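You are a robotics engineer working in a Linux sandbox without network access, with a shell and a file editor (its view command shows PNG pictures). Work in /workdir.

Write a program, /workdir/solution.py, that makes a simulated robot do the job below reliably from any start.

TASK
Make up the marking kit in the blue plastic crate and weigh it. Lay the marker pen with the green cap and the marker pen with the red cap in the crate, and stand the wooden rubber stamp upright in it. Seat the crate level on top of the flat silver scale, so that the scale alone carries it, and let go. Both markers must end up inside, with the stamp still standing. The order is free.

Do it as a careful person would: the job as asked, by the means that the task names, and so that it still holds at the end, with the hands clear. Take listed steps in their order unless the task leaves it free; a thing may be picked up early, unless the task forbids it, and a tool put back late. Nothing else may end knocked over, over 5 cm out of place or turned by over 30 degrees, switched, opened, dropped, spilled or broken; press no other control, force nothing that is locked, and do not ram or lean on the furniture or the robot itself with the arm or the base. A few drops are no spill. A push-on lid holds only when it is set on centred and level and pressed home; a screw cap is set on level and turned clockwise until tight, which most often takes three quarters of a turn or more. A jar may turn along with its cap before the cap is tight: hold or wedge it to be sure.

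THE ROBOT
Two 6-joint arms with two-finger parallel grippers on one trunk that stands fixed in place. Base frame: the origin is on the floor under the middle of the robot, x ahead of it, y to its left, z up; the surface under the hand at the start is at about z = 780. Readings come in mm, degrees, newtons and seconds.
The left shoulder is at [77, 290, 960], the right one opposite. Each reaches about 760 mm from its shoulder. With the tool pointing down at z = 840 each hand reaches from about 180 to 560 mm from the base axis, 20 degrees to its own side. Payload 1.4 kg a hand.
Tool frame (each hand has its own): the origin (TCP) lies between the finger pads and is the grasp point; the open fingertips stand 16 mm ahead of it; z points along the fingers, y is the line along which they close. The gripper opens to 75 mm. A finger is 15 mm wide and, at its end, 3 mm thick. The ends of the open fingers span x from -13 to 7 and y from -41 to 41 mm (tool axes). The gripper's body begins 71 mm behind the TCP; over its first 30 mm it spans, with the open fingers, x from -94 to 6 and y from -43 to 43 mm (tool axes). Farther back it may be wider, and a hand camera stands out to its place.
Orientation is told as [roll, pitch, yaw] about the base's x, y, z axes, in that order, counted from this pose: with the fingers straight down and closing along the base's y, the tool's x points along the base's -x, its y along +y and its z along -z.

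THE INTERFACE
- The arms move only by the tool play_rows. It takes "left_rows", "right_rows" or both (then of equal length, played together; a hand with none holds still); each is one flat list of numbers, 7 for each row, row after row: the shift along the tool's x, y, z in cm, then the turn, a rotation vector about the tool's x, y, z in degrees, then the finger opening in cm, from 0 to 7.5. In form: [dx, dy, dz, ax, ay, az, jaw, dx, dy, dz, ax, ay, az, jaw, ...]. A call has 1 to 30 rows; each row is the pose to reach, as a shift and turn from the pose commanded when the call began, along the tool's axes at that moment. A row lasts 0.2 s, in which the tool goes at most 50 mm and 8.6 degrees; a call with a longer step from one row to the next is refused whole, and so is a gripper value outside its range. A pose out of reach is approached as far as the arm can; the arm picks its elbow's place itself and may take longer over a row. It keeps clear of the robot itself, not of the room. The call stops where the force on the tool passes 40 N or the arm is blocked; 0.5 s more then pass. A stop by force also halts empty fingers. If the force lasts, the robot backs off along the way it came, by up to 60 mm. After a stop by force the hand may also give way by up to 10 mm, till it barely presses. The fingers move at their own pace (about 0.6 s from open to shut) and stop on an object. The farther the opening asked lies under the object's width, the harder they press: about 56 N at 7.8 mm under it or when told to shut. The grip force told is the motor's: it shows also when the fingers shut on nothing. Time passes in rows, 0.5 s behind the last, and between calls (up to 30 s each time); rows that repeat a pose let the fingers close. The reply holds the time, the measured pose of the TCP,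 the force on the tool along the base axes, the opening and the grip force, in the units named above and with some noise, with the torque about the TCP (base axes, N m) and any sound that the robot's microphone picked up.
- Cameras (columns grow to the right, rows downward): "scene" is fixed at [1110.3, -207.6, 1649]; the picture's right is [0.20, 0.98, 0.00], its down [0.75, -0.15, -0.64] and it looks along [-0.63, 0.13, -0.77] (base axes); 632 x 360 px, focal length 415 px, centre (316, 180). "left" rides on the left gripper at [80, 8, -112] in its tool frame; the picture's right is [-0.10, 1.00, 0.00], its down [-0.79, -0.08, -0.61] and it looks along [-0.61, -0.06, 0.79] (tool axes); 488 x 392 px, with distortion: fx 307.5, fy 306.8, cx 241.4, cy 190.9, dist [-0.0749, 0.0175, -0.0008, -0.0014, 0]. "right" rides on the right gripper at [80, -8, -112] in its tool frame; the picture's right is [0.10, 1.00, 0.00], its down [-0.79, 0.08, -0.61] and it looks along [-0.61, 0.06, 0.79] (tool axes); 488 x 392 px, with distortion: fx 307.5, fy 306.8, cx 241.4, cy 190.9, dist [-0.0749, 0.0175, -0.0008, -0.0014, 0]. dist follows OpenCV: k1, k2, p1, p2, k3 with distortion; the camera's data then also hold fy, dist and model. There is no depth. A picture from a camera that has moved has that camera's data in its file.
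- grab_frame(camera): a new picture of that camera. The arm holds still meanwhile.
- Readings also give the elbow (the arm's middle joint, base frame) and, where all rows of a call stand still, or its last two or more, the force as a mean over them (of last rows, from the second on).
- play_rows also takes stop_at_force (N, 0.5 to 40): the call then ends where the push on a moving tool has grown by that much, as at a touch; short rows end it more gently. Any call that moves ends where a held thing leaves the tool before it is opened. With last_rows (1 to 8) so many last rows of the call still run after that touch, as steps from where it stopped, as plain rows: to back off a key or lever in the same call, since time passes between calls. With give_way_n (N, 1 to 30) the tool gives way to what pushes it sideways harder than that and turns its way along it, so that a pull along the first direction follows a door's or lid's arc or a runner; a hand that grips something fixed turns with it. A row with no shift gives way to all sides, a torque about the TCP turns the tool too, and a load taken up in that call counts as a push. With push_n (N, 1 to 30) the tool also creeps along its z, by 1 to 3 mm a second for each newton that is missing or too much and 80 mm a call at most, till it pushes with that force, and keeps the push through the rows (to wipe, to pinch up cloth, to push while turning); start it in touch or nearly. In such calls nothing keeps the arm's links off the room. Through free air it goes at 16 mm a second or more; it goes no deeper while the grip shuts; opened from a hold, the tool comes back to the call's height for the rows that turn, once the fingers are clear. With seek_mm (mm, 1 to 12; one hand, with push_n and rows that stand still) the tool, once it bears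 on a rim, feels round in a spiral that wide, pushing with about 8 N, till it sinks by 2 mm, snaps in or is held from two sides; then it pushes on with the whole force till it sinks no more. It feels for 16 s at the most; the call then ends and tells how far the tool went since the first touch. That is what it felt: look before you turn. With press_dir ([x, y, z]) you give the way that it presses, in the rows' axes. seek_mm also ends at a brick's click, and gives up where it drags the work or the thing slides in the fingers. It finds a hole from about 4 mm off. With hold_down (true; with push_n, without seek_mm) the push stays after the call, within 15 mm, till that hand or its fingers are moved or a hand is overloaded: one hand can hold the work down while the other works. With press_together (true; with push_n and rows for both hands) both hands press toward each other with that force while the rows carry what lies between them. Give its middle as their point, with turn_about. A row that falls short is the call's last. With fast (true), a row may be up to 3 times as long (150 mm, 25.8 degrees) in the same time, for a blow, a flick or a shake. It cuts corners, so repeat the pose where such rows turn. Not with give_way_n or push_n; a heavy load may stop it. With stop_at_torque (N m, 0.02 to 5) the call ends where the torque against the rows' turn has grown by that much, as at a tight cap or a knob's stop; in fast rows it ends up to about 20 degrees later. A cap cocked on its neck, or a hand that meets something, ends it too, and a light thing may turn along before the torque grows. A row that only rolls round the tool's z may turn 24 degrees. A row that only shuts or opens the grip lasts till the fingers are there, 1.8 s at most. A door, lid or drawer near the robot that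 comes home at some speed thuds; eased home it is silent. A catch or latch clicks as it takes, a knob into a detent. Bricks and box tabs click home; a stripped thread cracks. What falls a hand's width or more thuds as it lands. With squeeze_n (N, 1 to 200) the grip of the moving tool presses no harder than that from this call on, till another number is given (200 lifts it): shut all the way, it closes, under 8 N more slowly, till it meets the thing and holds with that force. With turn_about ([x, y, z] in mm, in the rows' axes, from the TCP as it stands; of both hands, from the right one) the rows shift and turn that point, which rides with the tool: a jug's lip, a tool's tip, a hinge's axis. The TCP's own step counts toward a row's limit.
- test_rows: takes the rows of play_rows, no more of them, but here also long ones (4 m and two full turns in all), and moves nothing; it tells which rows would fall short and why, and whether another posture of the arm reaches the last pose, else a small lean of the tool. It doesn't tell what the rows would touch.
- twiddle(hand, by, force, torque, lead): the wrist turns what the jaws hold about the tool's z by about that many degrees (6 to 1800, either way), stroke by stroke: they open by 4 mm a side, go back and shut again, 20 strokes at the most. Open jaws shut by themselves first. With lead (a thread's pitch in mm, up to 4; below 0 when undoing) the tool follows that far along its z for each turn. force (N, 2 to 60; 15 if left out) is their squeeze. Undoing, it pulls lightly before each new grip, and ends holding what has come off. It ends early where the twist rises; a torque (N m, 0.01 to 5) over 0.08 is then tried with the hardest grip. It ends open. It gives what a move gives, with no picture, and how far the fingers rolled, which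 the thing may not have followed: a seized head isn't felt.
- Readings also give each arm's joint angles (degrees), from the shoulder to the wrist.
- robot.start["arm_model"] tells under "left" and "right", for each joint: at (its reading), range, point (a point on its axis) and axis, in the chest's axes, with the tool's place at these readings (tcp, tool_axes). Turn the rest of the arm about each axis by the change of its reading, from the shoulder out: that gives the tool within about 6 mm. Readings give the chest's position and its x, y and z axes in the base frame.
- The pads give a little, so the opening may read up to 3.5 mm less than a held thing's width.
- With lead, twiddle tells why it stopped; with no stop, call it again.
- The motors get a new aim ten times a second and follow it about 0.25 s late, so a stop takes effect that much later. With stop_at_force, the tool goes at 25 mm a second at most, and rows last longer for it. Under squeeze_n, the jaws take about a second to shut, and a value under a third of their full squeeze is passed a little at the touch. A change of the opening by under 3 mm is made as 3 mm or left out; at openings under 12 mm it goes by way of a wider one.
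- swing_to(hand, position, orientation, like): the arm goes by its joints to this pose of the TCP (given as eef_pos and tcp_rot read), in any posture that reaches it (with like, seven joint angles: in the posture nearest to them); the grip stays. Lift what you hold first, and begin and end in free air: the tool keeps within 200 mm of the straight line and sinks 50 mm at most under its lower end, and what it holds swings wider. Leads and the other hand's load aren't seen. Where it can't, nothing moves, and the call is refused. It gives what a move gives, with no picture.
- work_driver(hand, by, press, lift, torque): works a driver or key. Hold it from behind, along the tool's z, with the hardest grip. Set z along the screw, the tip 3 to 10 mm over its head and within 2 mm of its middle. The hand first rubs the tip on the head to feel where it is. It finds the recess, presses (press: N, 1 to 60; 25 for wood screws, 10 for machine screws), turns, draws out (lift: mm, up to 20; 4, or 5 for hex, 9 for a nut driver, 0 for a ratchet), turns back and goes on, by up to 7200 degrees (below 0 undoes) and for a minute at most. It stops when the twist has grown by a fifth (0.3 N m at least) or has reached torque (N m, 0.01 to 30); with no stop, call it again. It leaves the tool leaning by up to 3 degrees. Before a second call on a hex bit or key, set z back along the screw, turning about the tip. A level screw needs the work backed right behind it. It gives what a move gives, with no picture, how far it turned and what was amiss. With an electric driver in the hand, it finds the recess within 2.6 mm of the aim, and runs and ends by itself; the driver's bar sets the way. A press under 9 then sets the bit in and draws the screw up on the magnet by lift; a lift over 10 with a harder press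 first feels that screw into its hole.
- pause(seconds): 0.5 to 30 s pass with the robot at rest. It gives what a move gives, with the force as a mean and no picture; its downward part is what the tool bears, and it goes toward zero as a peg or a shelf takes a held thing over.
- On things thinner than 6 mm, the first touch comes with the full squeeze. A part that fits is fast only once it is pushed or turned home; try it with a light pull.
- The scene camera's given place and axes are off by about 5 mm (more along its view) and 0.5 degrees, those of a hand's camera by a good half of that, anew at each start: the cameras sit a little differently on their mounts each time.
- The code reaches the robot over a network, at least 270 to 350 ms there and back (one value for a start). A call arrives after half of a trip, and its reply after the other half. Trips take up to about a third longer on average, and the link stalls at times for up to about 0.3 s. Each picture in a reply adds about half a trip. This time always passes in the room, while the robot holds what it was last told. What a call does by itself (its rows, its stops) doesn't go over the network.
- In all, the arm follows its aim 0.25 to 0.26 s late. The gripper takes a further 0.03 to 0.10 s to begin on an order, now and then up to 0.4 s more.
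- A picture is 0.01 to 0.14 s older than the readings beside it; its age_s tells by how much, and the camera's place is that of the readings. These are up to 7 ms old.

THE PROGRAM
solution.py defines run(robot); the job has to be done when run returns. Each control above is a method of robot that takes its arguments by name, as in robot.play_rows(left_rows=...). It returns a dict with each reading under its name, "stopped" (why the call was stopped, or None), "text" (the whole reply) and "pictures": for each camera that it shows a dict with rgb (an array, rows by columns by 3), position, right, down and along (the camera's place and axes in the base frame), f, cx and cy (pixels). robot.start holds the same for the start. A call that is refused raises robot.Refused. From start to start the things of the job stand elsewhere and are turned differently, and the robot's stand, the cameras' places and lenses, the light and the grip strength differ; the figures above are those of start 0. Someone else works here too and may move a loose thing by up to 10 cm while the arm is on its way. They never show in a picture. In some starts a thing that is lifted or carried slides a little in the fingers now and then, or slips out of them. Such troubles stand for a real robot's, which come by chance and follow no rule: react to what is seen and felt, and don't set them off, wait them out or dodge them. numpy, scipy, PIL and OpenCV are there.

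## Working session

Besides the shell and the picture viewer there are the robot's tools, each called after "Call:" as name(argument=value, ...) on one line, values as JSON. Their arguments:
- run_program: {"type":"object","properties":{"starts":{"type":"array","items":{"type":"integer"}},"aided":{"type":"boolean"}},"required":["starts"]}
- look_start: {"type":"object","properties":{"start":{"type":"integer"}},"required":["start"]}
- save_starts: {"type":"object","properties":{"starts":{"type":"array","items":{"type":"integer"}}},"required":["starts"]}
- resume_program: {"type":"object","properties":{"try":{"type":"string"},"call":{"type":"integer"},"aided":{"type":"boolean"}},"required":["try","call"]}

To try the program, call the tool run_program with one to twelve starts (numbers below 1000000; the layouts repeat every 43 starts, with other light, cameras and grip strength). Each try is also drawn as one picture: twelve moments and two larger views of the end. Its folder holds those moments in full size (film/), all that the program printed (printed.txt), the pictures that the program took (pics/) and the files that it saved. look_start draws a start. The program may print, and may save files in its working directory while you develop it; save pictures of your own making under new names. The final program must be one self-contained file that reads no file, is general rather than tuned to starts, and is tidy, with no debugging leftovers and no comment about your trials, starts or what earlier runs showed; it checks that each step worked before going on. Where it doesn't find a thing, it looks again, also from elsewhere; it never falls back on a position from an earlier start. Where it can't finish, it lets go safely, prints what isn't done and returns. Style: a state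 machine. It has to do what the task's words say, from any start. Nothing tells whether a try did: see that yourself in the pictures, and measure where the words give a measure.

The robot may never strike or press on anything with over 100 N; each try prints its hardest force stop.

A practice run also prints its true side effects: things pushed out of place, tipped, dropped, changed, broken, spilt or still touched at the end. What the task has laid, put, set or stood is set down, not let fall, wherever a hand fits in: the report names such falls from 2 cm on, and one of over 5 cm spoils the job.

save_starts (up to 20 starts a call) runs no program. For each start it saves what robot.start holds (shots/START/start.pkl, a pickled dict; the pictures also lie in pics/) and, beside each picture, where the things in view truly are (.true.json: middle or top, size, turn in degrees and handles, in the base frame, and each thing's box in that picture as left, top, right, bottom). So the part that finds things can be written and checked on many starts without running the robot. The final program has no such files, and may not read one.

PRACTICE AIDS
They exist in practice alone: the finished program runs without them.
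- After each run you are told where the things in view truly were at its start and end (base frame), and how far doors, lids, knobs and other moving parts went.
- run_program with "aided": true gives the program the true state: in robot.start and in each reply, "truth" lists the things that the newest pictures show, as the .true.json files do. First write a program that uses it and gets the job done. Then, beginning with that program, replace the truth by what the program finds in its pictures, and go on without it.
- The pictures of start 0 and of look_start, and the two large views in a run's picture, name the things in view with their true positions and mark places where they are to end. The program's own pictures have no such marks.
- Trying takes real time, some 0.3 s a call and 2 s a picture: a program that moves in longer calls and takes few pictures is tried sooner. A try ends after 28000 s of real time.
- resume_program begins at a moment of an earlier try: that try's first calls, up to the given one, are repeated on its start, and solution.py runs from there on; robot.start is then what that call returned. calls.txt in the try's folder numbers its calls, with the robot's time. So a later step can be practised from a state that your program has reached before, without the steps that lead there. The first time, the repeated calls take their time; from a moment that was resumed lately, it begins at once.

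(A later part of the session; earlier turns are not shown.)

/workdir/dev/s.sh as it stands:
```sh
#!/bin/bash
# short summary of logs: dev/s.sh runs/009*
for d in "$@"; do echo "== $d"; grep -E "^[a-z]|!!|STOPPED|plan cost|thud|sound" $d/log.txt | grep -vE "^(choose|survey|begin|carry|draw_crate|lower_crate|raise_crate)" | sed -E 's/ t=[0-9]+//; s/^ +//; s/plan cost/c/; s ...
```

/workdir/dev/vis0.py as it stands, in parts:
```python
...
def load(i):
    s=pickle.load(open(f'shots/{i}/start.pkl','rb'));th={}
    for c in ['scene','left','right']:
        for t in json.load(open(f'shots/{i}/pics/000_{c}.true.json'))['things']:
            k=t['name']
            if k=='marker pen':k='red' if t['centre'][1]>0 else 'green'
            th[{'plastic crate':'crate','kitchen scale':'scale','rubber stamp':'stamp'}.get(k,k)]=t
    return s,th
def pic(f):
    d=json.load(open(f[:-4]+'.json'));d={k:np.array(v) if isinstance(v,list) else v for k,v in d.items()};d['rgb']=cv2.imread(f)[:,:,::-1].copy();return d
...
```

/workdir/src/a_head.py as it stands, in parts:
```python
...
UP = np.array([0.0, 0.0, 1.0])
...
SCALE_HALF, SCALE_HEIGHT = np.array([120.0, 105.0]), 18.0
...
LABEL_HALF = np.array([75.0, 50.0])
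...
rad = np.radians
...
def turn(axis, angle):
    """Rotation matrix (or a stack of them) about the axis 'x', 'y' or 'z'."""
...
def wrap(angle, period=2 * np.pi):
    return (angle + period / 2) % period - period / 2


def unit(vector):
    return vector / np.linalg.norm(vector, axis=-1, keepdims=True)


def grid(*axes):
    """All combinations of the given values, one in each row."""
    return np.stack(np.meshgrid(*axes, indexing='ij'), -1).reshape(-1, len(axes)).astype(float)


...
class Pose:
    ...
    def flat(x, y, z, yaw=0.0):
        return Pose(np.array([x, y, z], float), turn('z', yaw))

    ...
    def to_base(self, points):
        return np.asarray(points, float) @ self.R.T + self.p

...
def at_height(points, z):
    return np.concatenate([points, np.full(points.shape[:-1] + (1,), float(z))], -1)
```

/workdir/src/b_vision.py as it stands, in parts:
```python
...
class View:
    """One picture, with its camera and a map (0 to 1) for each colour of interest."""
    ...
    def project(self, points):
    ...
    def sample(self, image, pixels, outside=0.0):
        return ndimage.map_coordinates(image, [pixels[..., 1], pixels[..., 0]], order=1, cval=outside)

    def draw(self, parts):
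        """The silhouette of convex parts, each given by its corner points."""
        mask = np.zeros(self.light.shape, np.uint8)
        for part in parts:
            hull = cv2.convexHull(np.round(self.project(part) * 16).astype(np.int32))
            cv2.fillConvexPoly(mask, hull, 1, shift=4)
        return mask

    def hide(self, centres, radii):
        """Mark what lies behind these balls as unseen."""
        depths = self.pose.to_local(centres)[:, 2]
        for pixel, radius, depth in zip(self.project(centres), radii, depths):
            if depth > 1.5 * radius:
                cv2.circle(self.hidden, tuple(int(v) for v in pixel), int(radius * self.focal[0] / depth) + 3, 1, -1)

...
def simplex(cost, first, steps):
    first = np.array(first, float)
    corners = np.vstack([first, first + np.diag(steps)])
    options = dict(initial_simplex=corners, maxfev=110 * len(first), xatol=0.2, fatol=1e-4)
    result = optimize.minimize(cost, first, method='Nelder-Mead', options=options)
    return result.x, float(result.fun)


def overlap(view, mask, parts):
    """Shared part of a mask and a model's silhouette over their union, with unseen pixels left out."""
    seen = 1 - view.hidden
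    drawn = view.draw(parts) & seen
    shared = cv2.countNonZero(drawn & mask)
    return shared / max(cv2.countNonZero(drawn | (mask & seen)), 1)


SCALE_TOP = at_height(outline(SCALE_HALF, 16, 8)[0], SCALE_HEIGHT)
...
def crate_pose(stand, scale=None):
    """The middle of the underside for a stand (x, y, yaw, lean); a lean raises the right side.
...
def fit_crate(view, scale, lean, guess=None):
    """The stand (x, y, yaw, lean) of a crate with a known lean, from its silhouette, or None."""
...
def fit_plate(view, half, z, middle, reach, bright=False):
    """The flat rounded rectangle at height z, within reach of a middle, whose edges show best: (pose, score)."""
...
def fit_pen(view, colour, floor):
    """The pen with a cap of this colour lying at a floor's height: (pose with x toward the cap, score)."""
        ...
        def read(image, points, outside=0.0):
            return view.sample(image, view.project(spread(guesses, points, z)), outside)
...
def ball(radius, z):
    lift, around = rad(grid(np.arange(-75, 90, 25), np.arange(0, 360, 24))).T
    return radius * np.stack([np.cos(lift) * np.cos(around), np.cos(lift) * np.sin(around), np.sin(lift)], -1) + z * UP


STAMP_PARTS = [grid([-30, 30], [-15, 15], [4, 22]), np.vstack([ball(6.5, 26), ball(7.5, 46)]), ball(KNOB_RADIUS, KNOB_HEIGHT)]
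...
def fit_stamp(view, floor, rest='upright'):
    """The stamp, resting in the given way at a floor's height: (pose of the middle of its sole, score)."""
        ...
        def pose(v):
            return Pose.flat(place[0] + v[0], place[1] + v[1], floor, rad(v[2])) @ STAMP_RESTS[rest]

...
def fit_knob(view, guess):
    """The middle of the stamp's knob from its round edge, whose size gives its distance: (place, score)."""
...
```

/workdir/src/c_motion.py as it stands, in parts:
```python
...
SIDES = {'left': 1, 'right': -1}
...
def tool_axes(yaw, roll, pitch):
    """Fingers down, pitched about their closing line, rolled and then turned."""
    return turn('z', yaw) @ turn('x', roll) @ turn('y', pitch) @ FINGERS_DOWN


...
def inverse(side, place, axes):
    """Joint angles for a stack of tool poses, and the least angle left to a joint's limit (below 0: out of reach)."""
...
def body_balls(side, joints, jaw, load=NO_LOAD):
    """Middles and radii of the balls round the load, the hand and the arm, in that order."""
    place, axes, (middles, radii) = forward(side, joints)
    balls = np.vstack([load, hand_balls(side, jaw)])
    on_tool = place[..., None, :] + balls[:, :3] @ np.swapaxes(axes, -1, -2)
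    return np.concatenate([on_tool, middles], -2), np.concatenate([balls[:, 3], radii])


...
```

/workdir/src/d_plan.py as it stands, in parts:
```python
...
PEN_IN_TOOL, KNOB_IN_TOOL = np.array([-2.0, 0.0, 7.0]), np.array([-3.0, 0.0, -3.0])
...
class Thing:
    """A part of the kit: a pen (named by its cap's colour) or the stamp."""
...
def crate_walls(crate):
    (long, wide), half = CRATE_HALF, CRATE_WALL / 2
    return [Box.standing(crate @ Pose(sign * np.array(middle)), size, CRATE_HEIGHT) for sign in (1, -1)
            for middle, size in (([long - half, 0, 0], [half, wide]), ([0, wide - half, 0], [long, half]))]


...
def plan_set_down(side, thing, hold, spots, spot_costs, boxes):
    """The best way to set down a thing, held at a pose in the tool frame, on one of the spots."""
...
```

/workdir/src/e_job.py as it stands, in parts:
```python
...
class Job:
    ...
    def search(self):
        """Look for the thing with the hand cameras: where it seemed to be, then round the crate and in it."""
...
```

```bash
cd /workdir; cat > dev/t.py <<'E'
exec(open('dev/vis0.py').read())
for f in 'a_head b_vision c_motion d_plan'.split():exec(open(f'src/{f}.py').read())
loc=grid(np.arange(-140,61,20),np.arange(-100,101,20),[12])
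def best(cx,cy,name,roll,pitch):
    crate=crate_pose([cx,cy,0,0]);t=Thing(name);boxes=crate_walls(crate)
    tool=Pose(np.zeros(3),tool_axes(0,rad(roll),rad(pitch)))
    hold=tool.inverse()@(Pose(tool.to_base(PEN_IN_TOOL)) if t.is_pen else Pose(tool.to_base(KNOB_IN_TOOL)-61*UP))
    c=plan_set_down('left',t,hold,crate.to_base(loc),np.zeros(len(loc)),boxes).cost
    return '%4.1f'%c if np.isfinite(c) else '   -'
print('y = 150 100 50 0 -50 -100 -190: pen p0 | stamp r0p0 | stamp r0p-20 | stamp r16p-20')
for cx in(660,620,580,540,500,460):
    print(cx,' |'.join(''.join(best(cx,cy,*a) for cy in(150,100,50,0,-50,-100,-190)) for a in[('red',0,0),('stamp',0,0),('stamp',0,-20),('stamp',16,-20)]))
for i in range(29):
    s,th=load(i);print(i,*[' %s %d,%d'%(k[:2],*th[k]['centre'][:2]) for k in('crate','scale','green','red','stamp')],end=' |' if i%2==0 else '\n')
E
python3 dev/t.py
```

```text
y = 150 100 50 0 -50 -100 -190: pen p0 | stamp r0p0 | stamp r0p-20 | stamp r16p-20
660  0.6 1.3 1.5 2.7   -   -   - |   -   -   -   -   -   -   - |   -   -   -   -   -   -   - | 1.1 1.3 3.9   -   -   -   -
620  0.3 0.4 0.6 1.4 2.7 4.0   - | 2.4   -   -   -   -   -   - | 0.6 2.2 3.5   -   -   -   - | 0.3 0.4 1.1 3.1   -   -   -
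580  0.2 0.2 0.3 0.6 1.2 2.9   - | 0.9 1.4 4.4   -   -   -   - | 0.4 0.5 0.6 2.2   -   -   - | 0.3 0.3 0.3 1.0 3.1   -   -
540  0.2 0.2 0.3 0.4 0.6 1.5   - | 0.4 0.5 1.0 1.8   -   -   - | 0.4 0.4 0.4 0.5 2.2   -   - | 0.3 0.3 0.3 0.3 1.0 4.1   -
500  0.2 0.2 0.3 0.3 0.4 0.6 2.8 | 0.3 0.3 0.6 1.3 2.9   -   - | 0.4 0.4 0.4 0.4 0.5 2.4   - | 0.3 0.3 0.3 0.3 0.3 1.0   -
460  0.2 0.2 0.3 0.3 0.3 0.5 1.9 | 0.3 0.3 0.3 0.6 1.1 3.3   - | 0.4 0.4 0.4 0.4 0.4 0.6   - | 0.3 0.3 0.3 0.3 0.3 0.6 4.6
0  cr 616,-50  sc 610,-350  gr 373,-314  re 564,260  st 397,147 |1  cr 589,-1  sc 560,-312  gr 407,-358  re 603,206  st 383,258
2  cr 560,190  sc 591,-108  gr 405,-177  re 600,420  st 486,388 |3  cr 576,2  sc 671,-290  gr 423,-257  re 772,311  st 426,348
4  cr 608,0  sc 608,-270  gr 351,-249  re 635,300  st 417,218 |5  cr 693,-20  sc 639,-380  gr 473,-465  re 698,199  st 543,239
6  cr 566,106  sc 579,-199  gr 375,-203  re 600,325  st 513,422 |7  cr 628,-76  sc 648,-393  gr 421,-329  re 743,193  st 436,157
8  cr 510,103  sc 562,-213  gr 384,-144  re 562,291  st 333,426 |9  cr 560,102  sc 665,-215  gr 380,-239  re 600,332  st 561,410
10  cr 726,15  sc 768,-288  gr 503,-394  re 691,248  st 694,349 |11  cr 510,-39  sc 501,-342  gr 340,-309  re 574,185  st 510,270
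12  cr 697,50  sc 666,-293  gr 405,-338  re 717,279  st 461,352 |13  cr 560,60  sc 549,-229  gr 397,-267  re 650,301  st 489,324
14  cr 608,-50  sc 608,-320  gr 385,-304  re 568,190  st 424,305 |15  cr 510,-4  sc 595,-285  gr 347,-370  re 686,210  st 435,243
16  cr 599,-28  sc 731,-328  gr 466,-335  re 731,186  st 651,279 |17  cr 460,90  sc 515,-217  gr 325,-293  re 500,320  st 369,307
18  cr 497,-50  sc 497,-320  gr 279,-410  re 594,221  st 300,197 |19  cr 577,97  sc 556,-245  gr 379,-278  re 623,287  st 438,328
20  cr 583,110  sc 560,-177  gr 409,-160  re 600,323  st 431,402 |21  cr 521,137  sc 604,-215  gr 332,-247  re 550,334  st 482,406
22  cr 477,33  sc 563,-283  gr 366,-344  re 550,263  st 436,243 |23  cr 560,43  sc 560,-227  gr 377,-247  re 600,243  st 444,253
24  cr 467,38  sc 505,-285  gr 282,-292  re 571,301  st 285,317 |25  cr 483,-17  sc 528,-354  gr 365,-317  re 625,184  st 416,272
26  cr 575,41  sc 593,-290  gr 386,-251  re 600,245  st 415,352 |27  cr 591,-59  sc 639,-377  gr 388,-412  re 661,180  st 457,159
28  cr 617,71  sc 610,-250  gr 376,-243  re 731,357  st 475,350 |
```

```bash
cd /workdir; f(){ grep -v "pic \|nudge\|fit_plate" runs/$1/log.txt | sed 's/^ *//' | awk "/$2/{f=1} /$3/{f=0} f" | cut -c1-120; }; f 009_start0 "set_down #39" "carry #5" | grep -v "^#"; echo; f 009_start10 "pick #67" "carry" | head -20; echo;  f 009_start10 "grip_crate #5 " "choose"; for d in runs/009*; do grep -h "held:\|fit_knob" $d/log.txt | sed 's/^ *//' | tr '\n' ';'; grep -B3 "^carry" $d/log.txt | grep -o "w [0-9.]*" | awk 'NR%2==0' | tr '\n' ' '; echo; done
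```

```text
set_down #39 t=99 
plan cost 0.0 tilt 0 at [-184 419 9]
spot red 0.91 [432 367 789] yaw -91 up 1.0 err [3 -2] -5 | true [429 369 790] tilt 36
survey #44 t=106 
crate [614.1 -54.4 -0.3 0.0] err [-2 -4 0] -0.3 tilt 0
spot red 0.77 [427 369 789] yaw -83 up 1.0 err [-2 -0] 3 | true [429 369 790] tilt 36
spot stamp 0.00 | true [397 147 819] tilt 0
choose #47 t=114 
pick #47 t=114 red
plan cost 4.0 tilt 0 into=False tool [426 371 796]
spot red 0.88 [465 303 789] yaw -90 up 1.0 err [3 -7] -6 | true [462 310 790] tilt 36
choose #50 t=130 
pick #50 t=130 red
plan cost 4.6 tilt 10 into=False tool [464 324 796]
spot red 0.88 [470 306 789] yaw -85 up 1.0 err [8 -4] -1 | true [462 310 790] tilt 36
spot red 0.87 [467 306 789] yaw -85 up 1.0 err [5 -4] -1 | true [462 310 790] tilt 36

pick #67 t=149 red
plan cost 7.2 tilt 38 into=False tool [680 236 793]
#68 l n=2 at [215 430 1066] off [1 1 1] [0 -0 -0] F [1 -0 1] w 49.8
#69 l n=22 at [637 236 854] off [0 3 5] [0 -0 0] F [3 -0 0] w 49.8
spot red 0.80 [721 254 789] yaw 24 up 1.0 err [30 6] -0 | true [691 248 789] tilt 0
#71 l n=4 at [699 248 824] off [5 -1 11] [-0 -2 0] F [-15 2 -0] w 49.8
spot red 0.70 [749 269 789] yaw 24 up 1.0 err [58 21] 0 | true [691 248 789] tilt 0
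choose #72 t=167 
pick #72 t=167 red
plan cost 8.4 tilt 40 into=False tool [707 251 793]
#73 l n=2 at [698 248 821] off [3 -1 8] [-0 -1 0] F [-8 1 0] w 49.8
#74 l n=16 at [665 245 854] off [2 -1 7] [-0 -1 -0] F [-1 -0 2] w 49.8
spot red 0.81 [718 255 789] yaw 24 up 1.0 err [27 7] -0 | true [691 248 789] tilt 0
#76 l n=2 at [656 237 818] off [3 1 7] [-0 -0 -0] F [-6 1 2] w 49.8
spot red 0.73 [725 263 789] yaw 19 up 1.0 err [34 15] -5 | true [691 248 789] tilt 0
#78 l n=3 at [666 243 809] off [-0 -4 10] [-0 -0 0] F [-15 -0 4] w 49.8
#79 l n=5 at [674 244 807] off [-7 -8 28] [-0 1 -0] F [-15 -1 10] w 49.8
#80 l n=4 at [688 249 806] off [6 -4 26] [-0 -2 -0] F [-8 -0 5] w 15.7
#81 l n=8 at [656 248 840] off [-2 -0 -9] [-0 1 -0] F [8 -1 -1] w 15.7

grip_crate #5 t=9 
goal [593 7 0 0]
plan_crate_grip 1.5 [-100 -144 145] tilt 55
#6 r n=2 at [214 -429 1065] off [-0 -0 1] [-0 0 0] F [2 0 2] w 75.0
#7 r n=24 at [619 -148 994] off [1 2 7] [0 -1 0] F [2 1 4] w 75.0
crate [723.2 6.8 10.7 0.0] err [-3 -8 0] 0.7 tilt 0
fit_rim [0.0 4.4 0.0] -2.2 0.56
#10 r n=4 at [626 -151 969] off [-2 3 8] [0 -1 1] F [-0 -0 2] w 75.0
#11 r n=5 at [641 -150 935] off [-4 3 2] [0 0 0] F [-4 -1 0] w 75.0
#12 r n=2 at [651 -152 925] off [-5 1 2] [0 1 -0] F [-7 -1 -0] w 75.0
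#13 r n=4 at [653 -148 927] off [-2 4 4] [2 0 -1] F [-6 -1 -0] w 9.8
crate [721.6 4.6 10.8 0.0] err [-3 -7 0] 0.8 tilt 0
draw_crate #14 t=28 
#15 r n=10 at [589 -153 927] off [9 -2 4] [3 -2 -2] F [8 2 1] w 9.8
crate [676.3 -10.9 4.8 0.0] err [-3 -7 0] 0.8 tilt 0 scale [768 -288] stamp 0
#17 r n=10 at [519 -139 927] off [12 -4 4] [3 -2 -3] F [8 0 0] w 9.8
crate [618.0 -6.7 -1.1 0.0] err [-3 -9 0] -0.1 tilt 0 scale [768 -288] stamp 0
#19 r n=4 at [498 -131 928] off [13 -8 5] [3 -2 -5] F [6 1 -0] w 9.8
crate [598.4 0.0 -1.6 0.0] err [-5 -9 0] 0.4 tilt 0 scale [768 -288] stamp 0
lower_crate #20 t=37 
#21 r n=3 at [499 -132 928] off [1 -1 -0] [0 -0 -0] F [1 0 0] w 9.8
#22 r n=2 at [499 -132 927] off [1 -1 -0] [0 -0 -0] F [2 0 1] w 75.0
#23 r n=7 at [464 -131 981] off [-1 -0 -8] [-0 1 1] F [-1 -3 -3] w 75.0
survey #23 t=43 
#24 r n=23 at [218 -428 1062] off [4 1 -3] [1 0 -0] F [-0 1 -2] w 75.0
crate [598.4 0.0 -1.6 0.0] err [-5 -9 0] 0.4 tilt 0
spot green 0.75 [497 -413 789] yaw 117 up 1.0 err [-6 -19] 6 | true [503 -394 789] tilt 0
spot red 0.87 [685 237 789] yaw 25 up 1.0 err [-6 -11] 1 | true [691 248 789] tilt 0
spot stamp 0.84 [689 341 780] yaw 155 up 1.0 err [-5 -8] 2 | true [694 349 819] tilt 0
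held: model [-2 -0 6] true [-3 -1 7] tilt 62;fit_knob [394 141 850] d [-4.7 0.7 8.7] 0.54;fit_knob [396 141 841] d [-1.1 1.5 0.1] 0.71;fit_knob [402 183 845] d [-4.8 0.4 4.3] 0.56;fit_knob [404 182 840] d [-0.2 0.6 -0.6] 0.62;held: model [-1 -0 8] true [20 -12 14] tilt 19;w 15.8 w 15.8 w 15.8 w 29.0 w 29.5 w 15.6 
held: model [-3 -1 13] true [1 -2 13] tilt 14;fit_knob [697 358 854] d [-5.2 5.9 12.9] 0.70;fit_knob [701 354 839] d [0.4 -2.1 -2.3] 0.63;held: model [-6 -9 17] true [1 -7 2] tilt 25;held: model [18 0 4] true [27 -6 6] tilt 57;w 15.4 w 26.9 w 15.7 w 15.7 w 18.2 
held: model [-0 -0 11] true [12 0 9] tilt 28;fit_knob [482 390 824] d [0.3 -1.8 -17.4] 0.45;fit_knob [483 389 817] d [0.8 -1.2 -24.0] 0.49;held: model [-14 -0 16] true [-15 -4 26] tilt 15;w 15.9 w 15.9 w 15.7 w 29.9 
held: model [-2 0 8] true [-10 2 -0] tilt 12;fit_knob [424 344 836] d [-0.2 0.1 -4.6] 0.49;fit_knob [424 346 831] d [-0.6 -1.6 -9.9] 0.49;held: model [-10 -3 17] true [-10 -8 24] tilt 3;held: model [23 -4 14] true [37 4 5] tilt 58;w 15.8 w 29.1 w 17.7 
```

```bash
cd /workdir; cat > dev/hp.py <<'E'
import glob,re,os
exec(open('dev/vis0.py').read())
for f in 'a_head b_vision c_motion d_plan'.split():exec(open(f'src/{f}.py').read())
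def hand_views(d,states=('pick',)):
    files=sorted(f for f in glob.glob(d+'/pics/*.png') if not os.path.basename(f).startswith('000'))
    k=-1;state='';w=75;out=[];lines=open(d+'/log.txt').read().split('\n')
    for n,l in enumerate(lines):
        if re.match('[a-z]',l):state=l
        m=re.search(r' w ([\d.]+)$',l)
        if m:w=float(m[1])
        if ' pic ' in l:k+=1
        m=re.match(r'   spot (\w+) ([\d.]+).*true \[(.*)\] tilt',l)
        if m and state.split()[0] in states and 'scene' not in files[k]:
            side='left' if 'left' in files[k] else 'right';v=View(pic(files[k]))
            ax=np.array([[-.1*SIDES[side],1,0],[-.79,-.08*SIDES[side],-.61],[-.61,-.06*SIDES[side],.79]]).T
            tool=v.pose@Pose(np.array([80,8*SIDES[side],-112.]),Rotation.from_matrix(ax).as_matrix()).inverse()
            finger=np.vstack([grid([-9,8],[-1.5,5],[17]),grid([-45,6],[-1.5,30],[-60])])+[0,w/2,0]
            v.hidden=v.draw([tool.to_base(p) for p in [finger,finger*[1,-1,1],grid([-95,6],[-68,68],[-59,-110])]])
            end=[x for x in lines[n:n+9] if re.search(r'n=4 at .* w (1\d|2\d|3[0-5])',x)]
            out.append(dict(file=files[k],view=v,tool=tool,name=m[1],true=np.array(m[3].split(),float),state=state,end=re.search(r'at \S+ \S+ (\d+)\] off \S+ \S+ (\S+)\].* w (.*)',end[0]).groups() if end else ''))
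    return out
E
cat > dev/t.py <<'E'
exec(open('dev/hp.py').read())
F=lambda v:'['+' '.join('%4.0f'%x for x in v)+']'
def gauge(view,pen):
    along=np.linspace(-52,10,16);axis=pen.to_base(grid(along,[0],[0]))
    side=unit(np.cross(axis-view.pose.p,pen.R[:,0]));off=np.arange(-17,17.1,0.1)
    px=view.project(axis+off[:,None,None]*side)
    prof=np.exp(view.sample(view.light,px));sl=np.abs(ndimage.gaussian_filter1d(prof,3,axis=0,order=1))
    ok=(view.sample(view.hidden,px[40:-40],1)==0).all(0)
    a=off[(sl*(off<-4.5)[:,None]).argmax(0)][ok];b=off[(sl*(off>4.5)[:,None]).argmax(0)][ok]
    if ok.sum()<4:return None
    w=np.median(b-a);mid=pen.to_base([along[ok].mean(),0,0])
    p=view.pose.p+17/w*(mid+np.median(a+b)/2*side[8]-view.pose.p)+pen.p-mid
    return p,w,np.median(np.abs(b-a-w)),ok.sum()
for d in sorted(glob.glob('runs/00[89]*')):
    for h in hand_views(d):
        v=h['view'];o='%s %-5s t%2.0f '%(h['file'][8:].replace('/pics','')[:-8],h['name'],np.degrees(np.arccos(-h['tool'].R[2,2])))
        if h['name']!='stamp':
            p,s=fit_pen(v,h['name'],780);g=gauge(v,p)
            print(o,F(p.p-h['true']),'%.2f'%s,*(['->',F(g[0]-h['true']),'w %.1f mad %.1f n %d'%g[1:]] if g else []),h['end'])
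        else:
            p,s=fit_stamp(v,780);k=p.to_base(UP*61);sight=unit(k-v.pose.p);mask=(v.colour['wood']>0.5).astype(np.uint8)&v.draw([k-25*UP+ball(65,0)])
            P=lambda x:Pose(p.p+[x[0],x[1],0]+x[3]*sight,turn('z',rad(x[2]))@p.R)
            x,c=simplex(lambda x:-overlap(v,mask,[P(x).to_base(q) for q in STAMP_PARTS]),[0,0,0,0],[3,3,5,10])
            print(o,F(p.p+39*UP-h['true']),'%.2f'%s,'->',F(P(x).p+39*UP-h['true']),'%.2f'%-c,'knob',F(fit_knob(v,k)[0]-22*UP-h['true']),h['end'])
E
python3 dev/t.py
```

```text
_start4/010_r green t 7  [  -4   -5    0] 0.93 -> [  -3   -7   -7] w 16.4 mad 0.1 n 16 
_start4/013_r green t 7  [  -2   -6    0] 0.97 -> [  -2   -9  -10] w 16.0 mad 0.3 n 16 ('796', '6', '16.4')
_start4/038_ red   t24  [  14   -3    0] 0.94 -> [  15   -4   -1] w 16.9 mad 0.0 n 16 
_start4/040_ red   t23  [  14   -3    0] 0.92 -> [  15   -4   -1] w 16.8 mad 0.1 n 16 ('799', '13', '16.6')
_start4/064_ stamp t33  [  -3   -2    0] 0.95 -> [  -5   -3   -6] 0.97 knob [  -4   -1   -1] 
_start4/067_ stamp t34  [  -3   -2    0] 0.95 -> [  -4   -3   -4] 0.97 knob [  -6   -2  -10] ('832', '-2', '27.6')
_start0/016_r green t 1  [  -4   -4    0] 1.00 -> [  -1   -3   -5] w 16.6 mad 0.0 n 16 
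_start0/018_r green tnan  [  -3   -5    0] 1.00 -> [   1   -3   -4] w 16.5 mad 0.1 n 16 ('795', '6', '15.8')
_start0/041_ red   t 7  [   8   -6    0] 0.88 -> [   7   -1   12] w 18.2 mad 0.1 n 16 
_start0/044_ red   t 7  [   8   -7    0] 0.87 -> [   5   -3   11] w 18.4 mad 0.1 n 16 ('801', '10', '15.8')
_start0/066_ red   t 1  [   3   -7   -1] 0.88 
_start0/070_ red   t10  [   8   -4   -1] 0.88 -> [   7   -0   13] w 18.3 mad 0.1 n 16 
_start0/072_ red   t10  [   5   -4   -1] 0.87 -> [   5    0   11] w 18.4 mad 0.1 n 16 ('800', '15', '16.0')
_start0/092_ stamp t12  [   1   -6    0] 0.89 -> [   2   -6   -2] 0.89 knob [  -3   -6    9] 
_start0/094_ stamp t13  [   0   -8    0] 0.95 -> [   0   -8    0] 0.95 knob [  -1   -6    0] ('836', '3', '29.0')
_start0/113_ stamp t 8  [   3   -5    0] 0.87 -> [   4   -5   -4] 0.88 knob [  -2   -4    4] 
_start0/115_ stamp t 8  [  -0   -6    0] 0.89 -> [   2   -6   -2] 0.89 knob [  -0   -5   -1] ('838', '4', '29.5')
_start0/134_ red   t30  [   3    1   -1] 0.93 -> [   3    3    1] w 17.3 mad 0.2 n 16 
_start0/136_ red   t31  [   1   -6   -1] 0.93 -> [   2   -4    0] w 17.3 mad 0.3 n 16 ('796', '12', '15.6')
_start10/035_r green t10  [ -11    1    0] 0.83 -> [  -8    2   -2] w 16.8 mad 0.1 n 16 
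_start10/038_r green t10  [  -6    2    0] 1.00 -> [  -4    2   -1] w 16.9 mad 0.1 n 16 ('802', '4', '15.4')
_start10/062_ stamp t27  [   8    3    0] 0.94 -> [   7    5    4] 0.95 knob [   3    9   13] 
_start10/064_ stamp t26  [   7    7    0] 0.94 -> [   7    7    0] 0.94 knob [   7    5   -2] ('831', '-1', '26.9')
_start10/088_ red   t38  [  30    6    0] 0.80 -> [  15    7    5] w 18.2 mad 0.0 n 16 
_start10/090_ red   t38  [  58   21    0] 0.70 -> [  32   18   10] w 20.1 mad 0.2 n 16 
_start10/094_ red   t40  [  27    7    0] 0.81 -> [  16    7    5] w 18.1 mad 0.2 n 16 
_start10/096_ red   t39  [  34   15    0] 0.73 -> [  29   11    2] w 17.6 mad 1.3 n 16 ('806', '26', '15.7')
_start10/116_ red   t 7  [   6   -0    1] 0.99 -> [   5   -1    2] w 17.1 mad 0.1 n 16 
_start10/118_ red   t 8  [   3    2    1] 0.98 -> [   3    1   -1] w 16.8 mad 0.2 n 16 ('796', '13', '15.7')
_start10/137_ red   t23  [  -1    2    1] 0.95 -> [  -0    0    3] w 17.2 mad 0.0 n 16 
_start10/139_ red   t24  [   1    7    1] 0.96 -> [  -1    6    2] w 17.3 mad 0.1 n 16 ('800', '13', '18.5')
_start2/011_ red   t23  [   9    3    0] 0.94 -> [  12    4   -3] w 16.7 mad 0.1 n 16 
_start2/013_ red   t22  [   9    3    0] 0.92 -> [  12    3   -4] w 16.5 mad 0.0 n 16 ('799', '12', '15.9')
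_start2/037_r green t 7  [   1    9    0] 0.88 -> [   3   10   -1] w 16.9 mad 0.2 n 16 
_start2/040_r green t 8  [   3   10    0] 0.92 -> [   3   10   -0] w 17.0 mad 0.2 n 16 ('796', '8', '15.9')
_start2/062_r green t 8  [  -3   -0    0] 1.00 -> [  -3   -1   -1] w 17.0 mad 0.2 n 16 
_start2/065_r green t 7  [  -2   -5    0] 0.45 -> [  -1   -4    1] w 17.1 mad 0.1 n 14 
_start2/070_r green t 7  [  -4    8    0] 0.94 -> [  -2    8    0] w 17.0 mad 0.1 n 16 
_start2/072_r green t 7  [  -5    8    0] 0.95 -> [  -3    9   -2] w 16.8 mad 0.1 n 16 ('797', '11', '15.7')
_start2/092_ stamp t29  [  -4    4    0] 0.91 -> [  -4    3   -6] 0.93 knob [  -4    2  -17] 
_start2/094_ stamp t30  [  -4    3    0] 0.87 -> [  -3    3  -11] 0.92 knob [  -3    1  -24] ('840', '2', '29.9')
_start3/010_r green t 7  [  -8    0    0] 0.99 -> [  -8   -1   -7] w 16.4 mad 0.1 n 16 
_start3/013_r green t 8  [  -5   -2    0] 0.97 -> [  -2   -2   -7] w 16.3 mad 0.1 n 16 ('797', '9', '15.8')
_start3/039_ stamp t21  [  -1   -4    0] 0.95 -> [  -1   -4   -5] 0.95 knob [  -2   -4   -5] 
_start3/041_ stamp t22  [  -2    0    0] 0.93 -> [  -2   -0   -2] 0.94 knob [  -2   -2  -10] ('838', '4', '29.1')
_start3/078_ red   t27  [   4  -18    0] 0.82 -> [   6  -16    2] w 17.2 mad 0.1 n 16 
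_start3/080_ red   t27  [   6  -21    0] 0.82 -> [   8  -20    2] w 17.2 mad 0.1 n 16 ('811', '17', '17.7')/workdir/dev/t.py:16: RuntimeWarning: invalid value encountered in arccos
  v=h['view'];o='%s %-5s t%2.0f '%(h['file'][8:].replace('/pics','')[:-8],h['name'],np.degrees(np.arccos(-h['tool'].R[2,2])))
```

```bash
cd /workdir
cat > dev/tv.py <<'E'
import time,sys,os
from multiprocessing import Pool
exec(open('dev/vis0.py').read())
for f in 'a_head b_vision c_motion'.split():exec(open(f'src/{f}.py').read())
cv2.setNumThreads(1)
def err(p,t,per):
    if p is None:return 999,999
    return np.linalg.norm(p.p[:2]-t['centre'][:2]),abs(np.degrees(wrap(p.yaw-rad(t['yaw']),rad(per))))
def one(i):
    s,th=load(i);v=View(s['pictures']['scene'])
    for k,t in load(i%43)[1].items():th.setdefault(k,t)
    for side in SIDES:v.hide(*body_balls(side,rad(s[side+'_joint angles']),75))
    st=fit_crate(v,None,0.);c=None if st is None else crate_pose(st)
    sc,q=fit_plate(v,SCALE_HALF,798,np.array([620,-270.]),270)
    lb,ql=fit_plate(v,LABEL_HALF,844,sc.p+[100,-260,0],150,True)
    g,qg=fit_pen(v,'green',780);r,qr=fit_pen(v,'red',780);t,qs=fit_stamp(v,780)
    h=v.hidden.copy();v.hidden=h|v.draw([at_height(Pose.flat(*th['scale']['centre'],rad(th['scale']['yaw']+90)).to_base(SCALE_TOP*1.1)[:,:2],790)])
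    f,qf=fit_plate(v,SCALE_HALF,798,np.array([620,-270.]),270)
    th['scale']['yaw']+=90
    return i,err(c,th['crate'],180),(*err(sc,th['scale'],180),q),(*err(g,th['green'],360),qg),(*err(r,th['red'],360),qr),(*err(t,th['stamp'],180),qs),(*(lb.p-sc.p)[:2],np.degrees(lb.yaw),ql),(*f.p[:2],qf)
if __name__=='__main__':
    R=Pool(2).map(one,sorted(int(d) for d in os.listdir('shots')));pickle.dump(R,open('dev/tv.pkl','wb'))
    for k,n in enumerate(['crate','scale','green','red','stamp'],1):
        e=np.array([r[k] for r in R]);ok=(e[:,0]<30)&((e[:,1]<15)|(n=='stamp'))
        print(n,'ok',ok.sum(),'of',len(R),'max err %.0f %.0f'%(e[ok,0].max(),e[ok,1].max()),'low scores',np.sort(e[ok,-1])[:8].round(2),'bad:',[(r[0],*np.round(r[k],2).tolist()) for r,o in zip(R,ok) if not o])
    print('false scale',sorted([(round(r[7][2],2),r[0],int(r[7][0]),int(r[7][1])) for r in R])[::-1][:10])
    L={}
    for r in R:L.setdefault(r[0]%43,[]).append('%d,%d,%d/%.2f'%r[6])
    print(' | '.join('%d: '%k+' '.join(v) for k,v in L.items()))
E
time OMP_NUM_THREADS=1 python3 dev/tv.py
```

```text
multiprocessing.pool.RemoteTraceback: 
"""
Traceback (most recent call last):
  File "/workdir/dev/tv.py", line 12, in one
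    for side in SIDES:v.hide(*body_balls(side,rad(s[side+'_joint angles']),75))
                              ~~~~~~~~~~^^^^^^^^^^^^^^^^^^^^^^^^^^^^^^^^^^^^^^
  File "<string>", line 76, in body_balls
  File "<string>", line 30, in forward
ValueError: too many values to unpack (expected 6)
"""

The above exception was the direct cause of the following exception:

Traceback (most recent call last):
  File "/workdir/dev/tv.py", line 22, in <module>
    R=Pool(2).map(one,sorted(int(d) for d in os.listdir('shots')));pickle.dump(R,open('dev/tv.pkl','wb'))
ValueError: too many values to unpack (expected 6)

real	0m0.920s
user	0m1.000s
sys	0m0.133s
```

```bash
cd /workdir; sed -i "s/rad(s\[side+'_joint angles'\]),75/inverse(side,np.array(s[side+'_eef_pos']),Rotation.from_euler('xyz',s[side+'_tcp_rot'],degrees=True).as_matrix()@FINGERS_DOWN)[0],75/" dev/tv.py; time OMP_NUM_THREADS=1 python3 dev/tv.py
```

```text
crate ok 70 of 70 max err 22 2 low scores [0.01 0.07 0.08 0.09 0.09 0.12 0.16 0.16] bad: []
scale ok 70 of 70 max err 30 2 low scores [0.39 0.41 0.41 0.42 0.43 0.43 0.44 0.45] bad: []
green ok 69 of 70 max err 27 15 low scores [0.31 0.4  0.47 0.48 0.51 0.58 0.59 0.6 ] bad: [(98, 33.15, 4.37, 0.55)]
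red ok 70 of 70 max err 22 14 low scores [0.39 0.5  0.53 0.6  0.62 0.64 0.65 0.69] bad: []
stamp ok 68 of 70 max err 26 81 low scores [0.16 0.23 0.26 0.27 0.27 0.28 0.28 0.31] bad: [(0, 45.82, 87.01, 0.07), (15, 43.76, 27.25, 0.26)]
false scale [(0.46, 98, 647, -300), (0.43, 48, 446, -138), (0.39, 14, 707, -66), (0.38, 86, 716, -66), (0.37, 64, 635, -189), (0.37, 58, 608, -36), (0.37, 55, 476, -75), (0.37, 25, 590, -12), (0.36, 43, 350, 0), (0.35, 100, 701, -63)]
0: 166,-212,2/0.60 196,-239,-87/0.39 166,-212,2/0.61 | 1: 166,-218,2/0.56 160,-221,0/0.59 | 2: 133,-218,2/0.48 127,-218,2/0.64 130,-218,2/0.59 | 3: 106,-221,2/0.64 109,-221,2/0.61 | 4: 166,-239,0/0.59 169,-242,0/0.47 | 5: 172,-188,0/0.63 172,-185,2/0.64 175,-182,2/0.54 | 6: 136,-221,2/0.62 142,-221,2/0.59 | 7: 163,-218,2/0.69 157,-227,0/0.48 160,-221,2/0.65 | 8: 106,-203,2/0.60 109,-200,2/0.62 115,-197,2/0.62 | 9: 61,-194,2/0.65 70,-197,2/0.53 | 10: 127,-227,2/0.55 121,-227,2/0.51 121,-227,2/0.57 | 11: 169,-212,2/0.65 169,-212,2/0.60 166,-212,2/0.62 | 12: 97,-215,2/0.65 97,-221,2/0.65 88,-227,0/0.56 | 13: 172,-230,0/0.54 166,-227,2/0.61 | 14: 160,-248,2/0.58 190,-245,2/0.43 160,-245,2/0.58 | 15: 76,-233,2/0.63 76,-236,2/0.58 | 16: 103,-236,2/0.54 103,-239,2/0.49 | 17: 103,-209,0/0.55 115,-206,0/0.60 | 18: 166,-239,2/0.64 163,-242,2/0.67 166,-245,0/0.62 | 19: 178,-215,2/0.46 169,-212,2/0.66 | 20: 157,-242,2/0.62 157,-245,2/0.62 | 21: 76,-197,2/0.50 64,-200,2/0.59 | 22: 115,-197,2/0.69 112,-197,2/0.63 | 23: 166,-245,2/0.63 166,-242,2/0.65 | 24: 121,-197,2/0.64 121,-194,2/0.66 | 25: 145,-209,2/0.63 142,-212,2/0.58 | 26: 136,-209,2/0.34 130,-209,2/0.70 | 27: 127,-239,0/0.46 124,-242,2/0.57 | 28: 175,-212,2/0.53 166,-215,2/0.63 | 29: 160,-248,2/0.55 169,-242,2/0.59
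real	3m14.215s
user	6m15.492s
sys	0m0.717s
```

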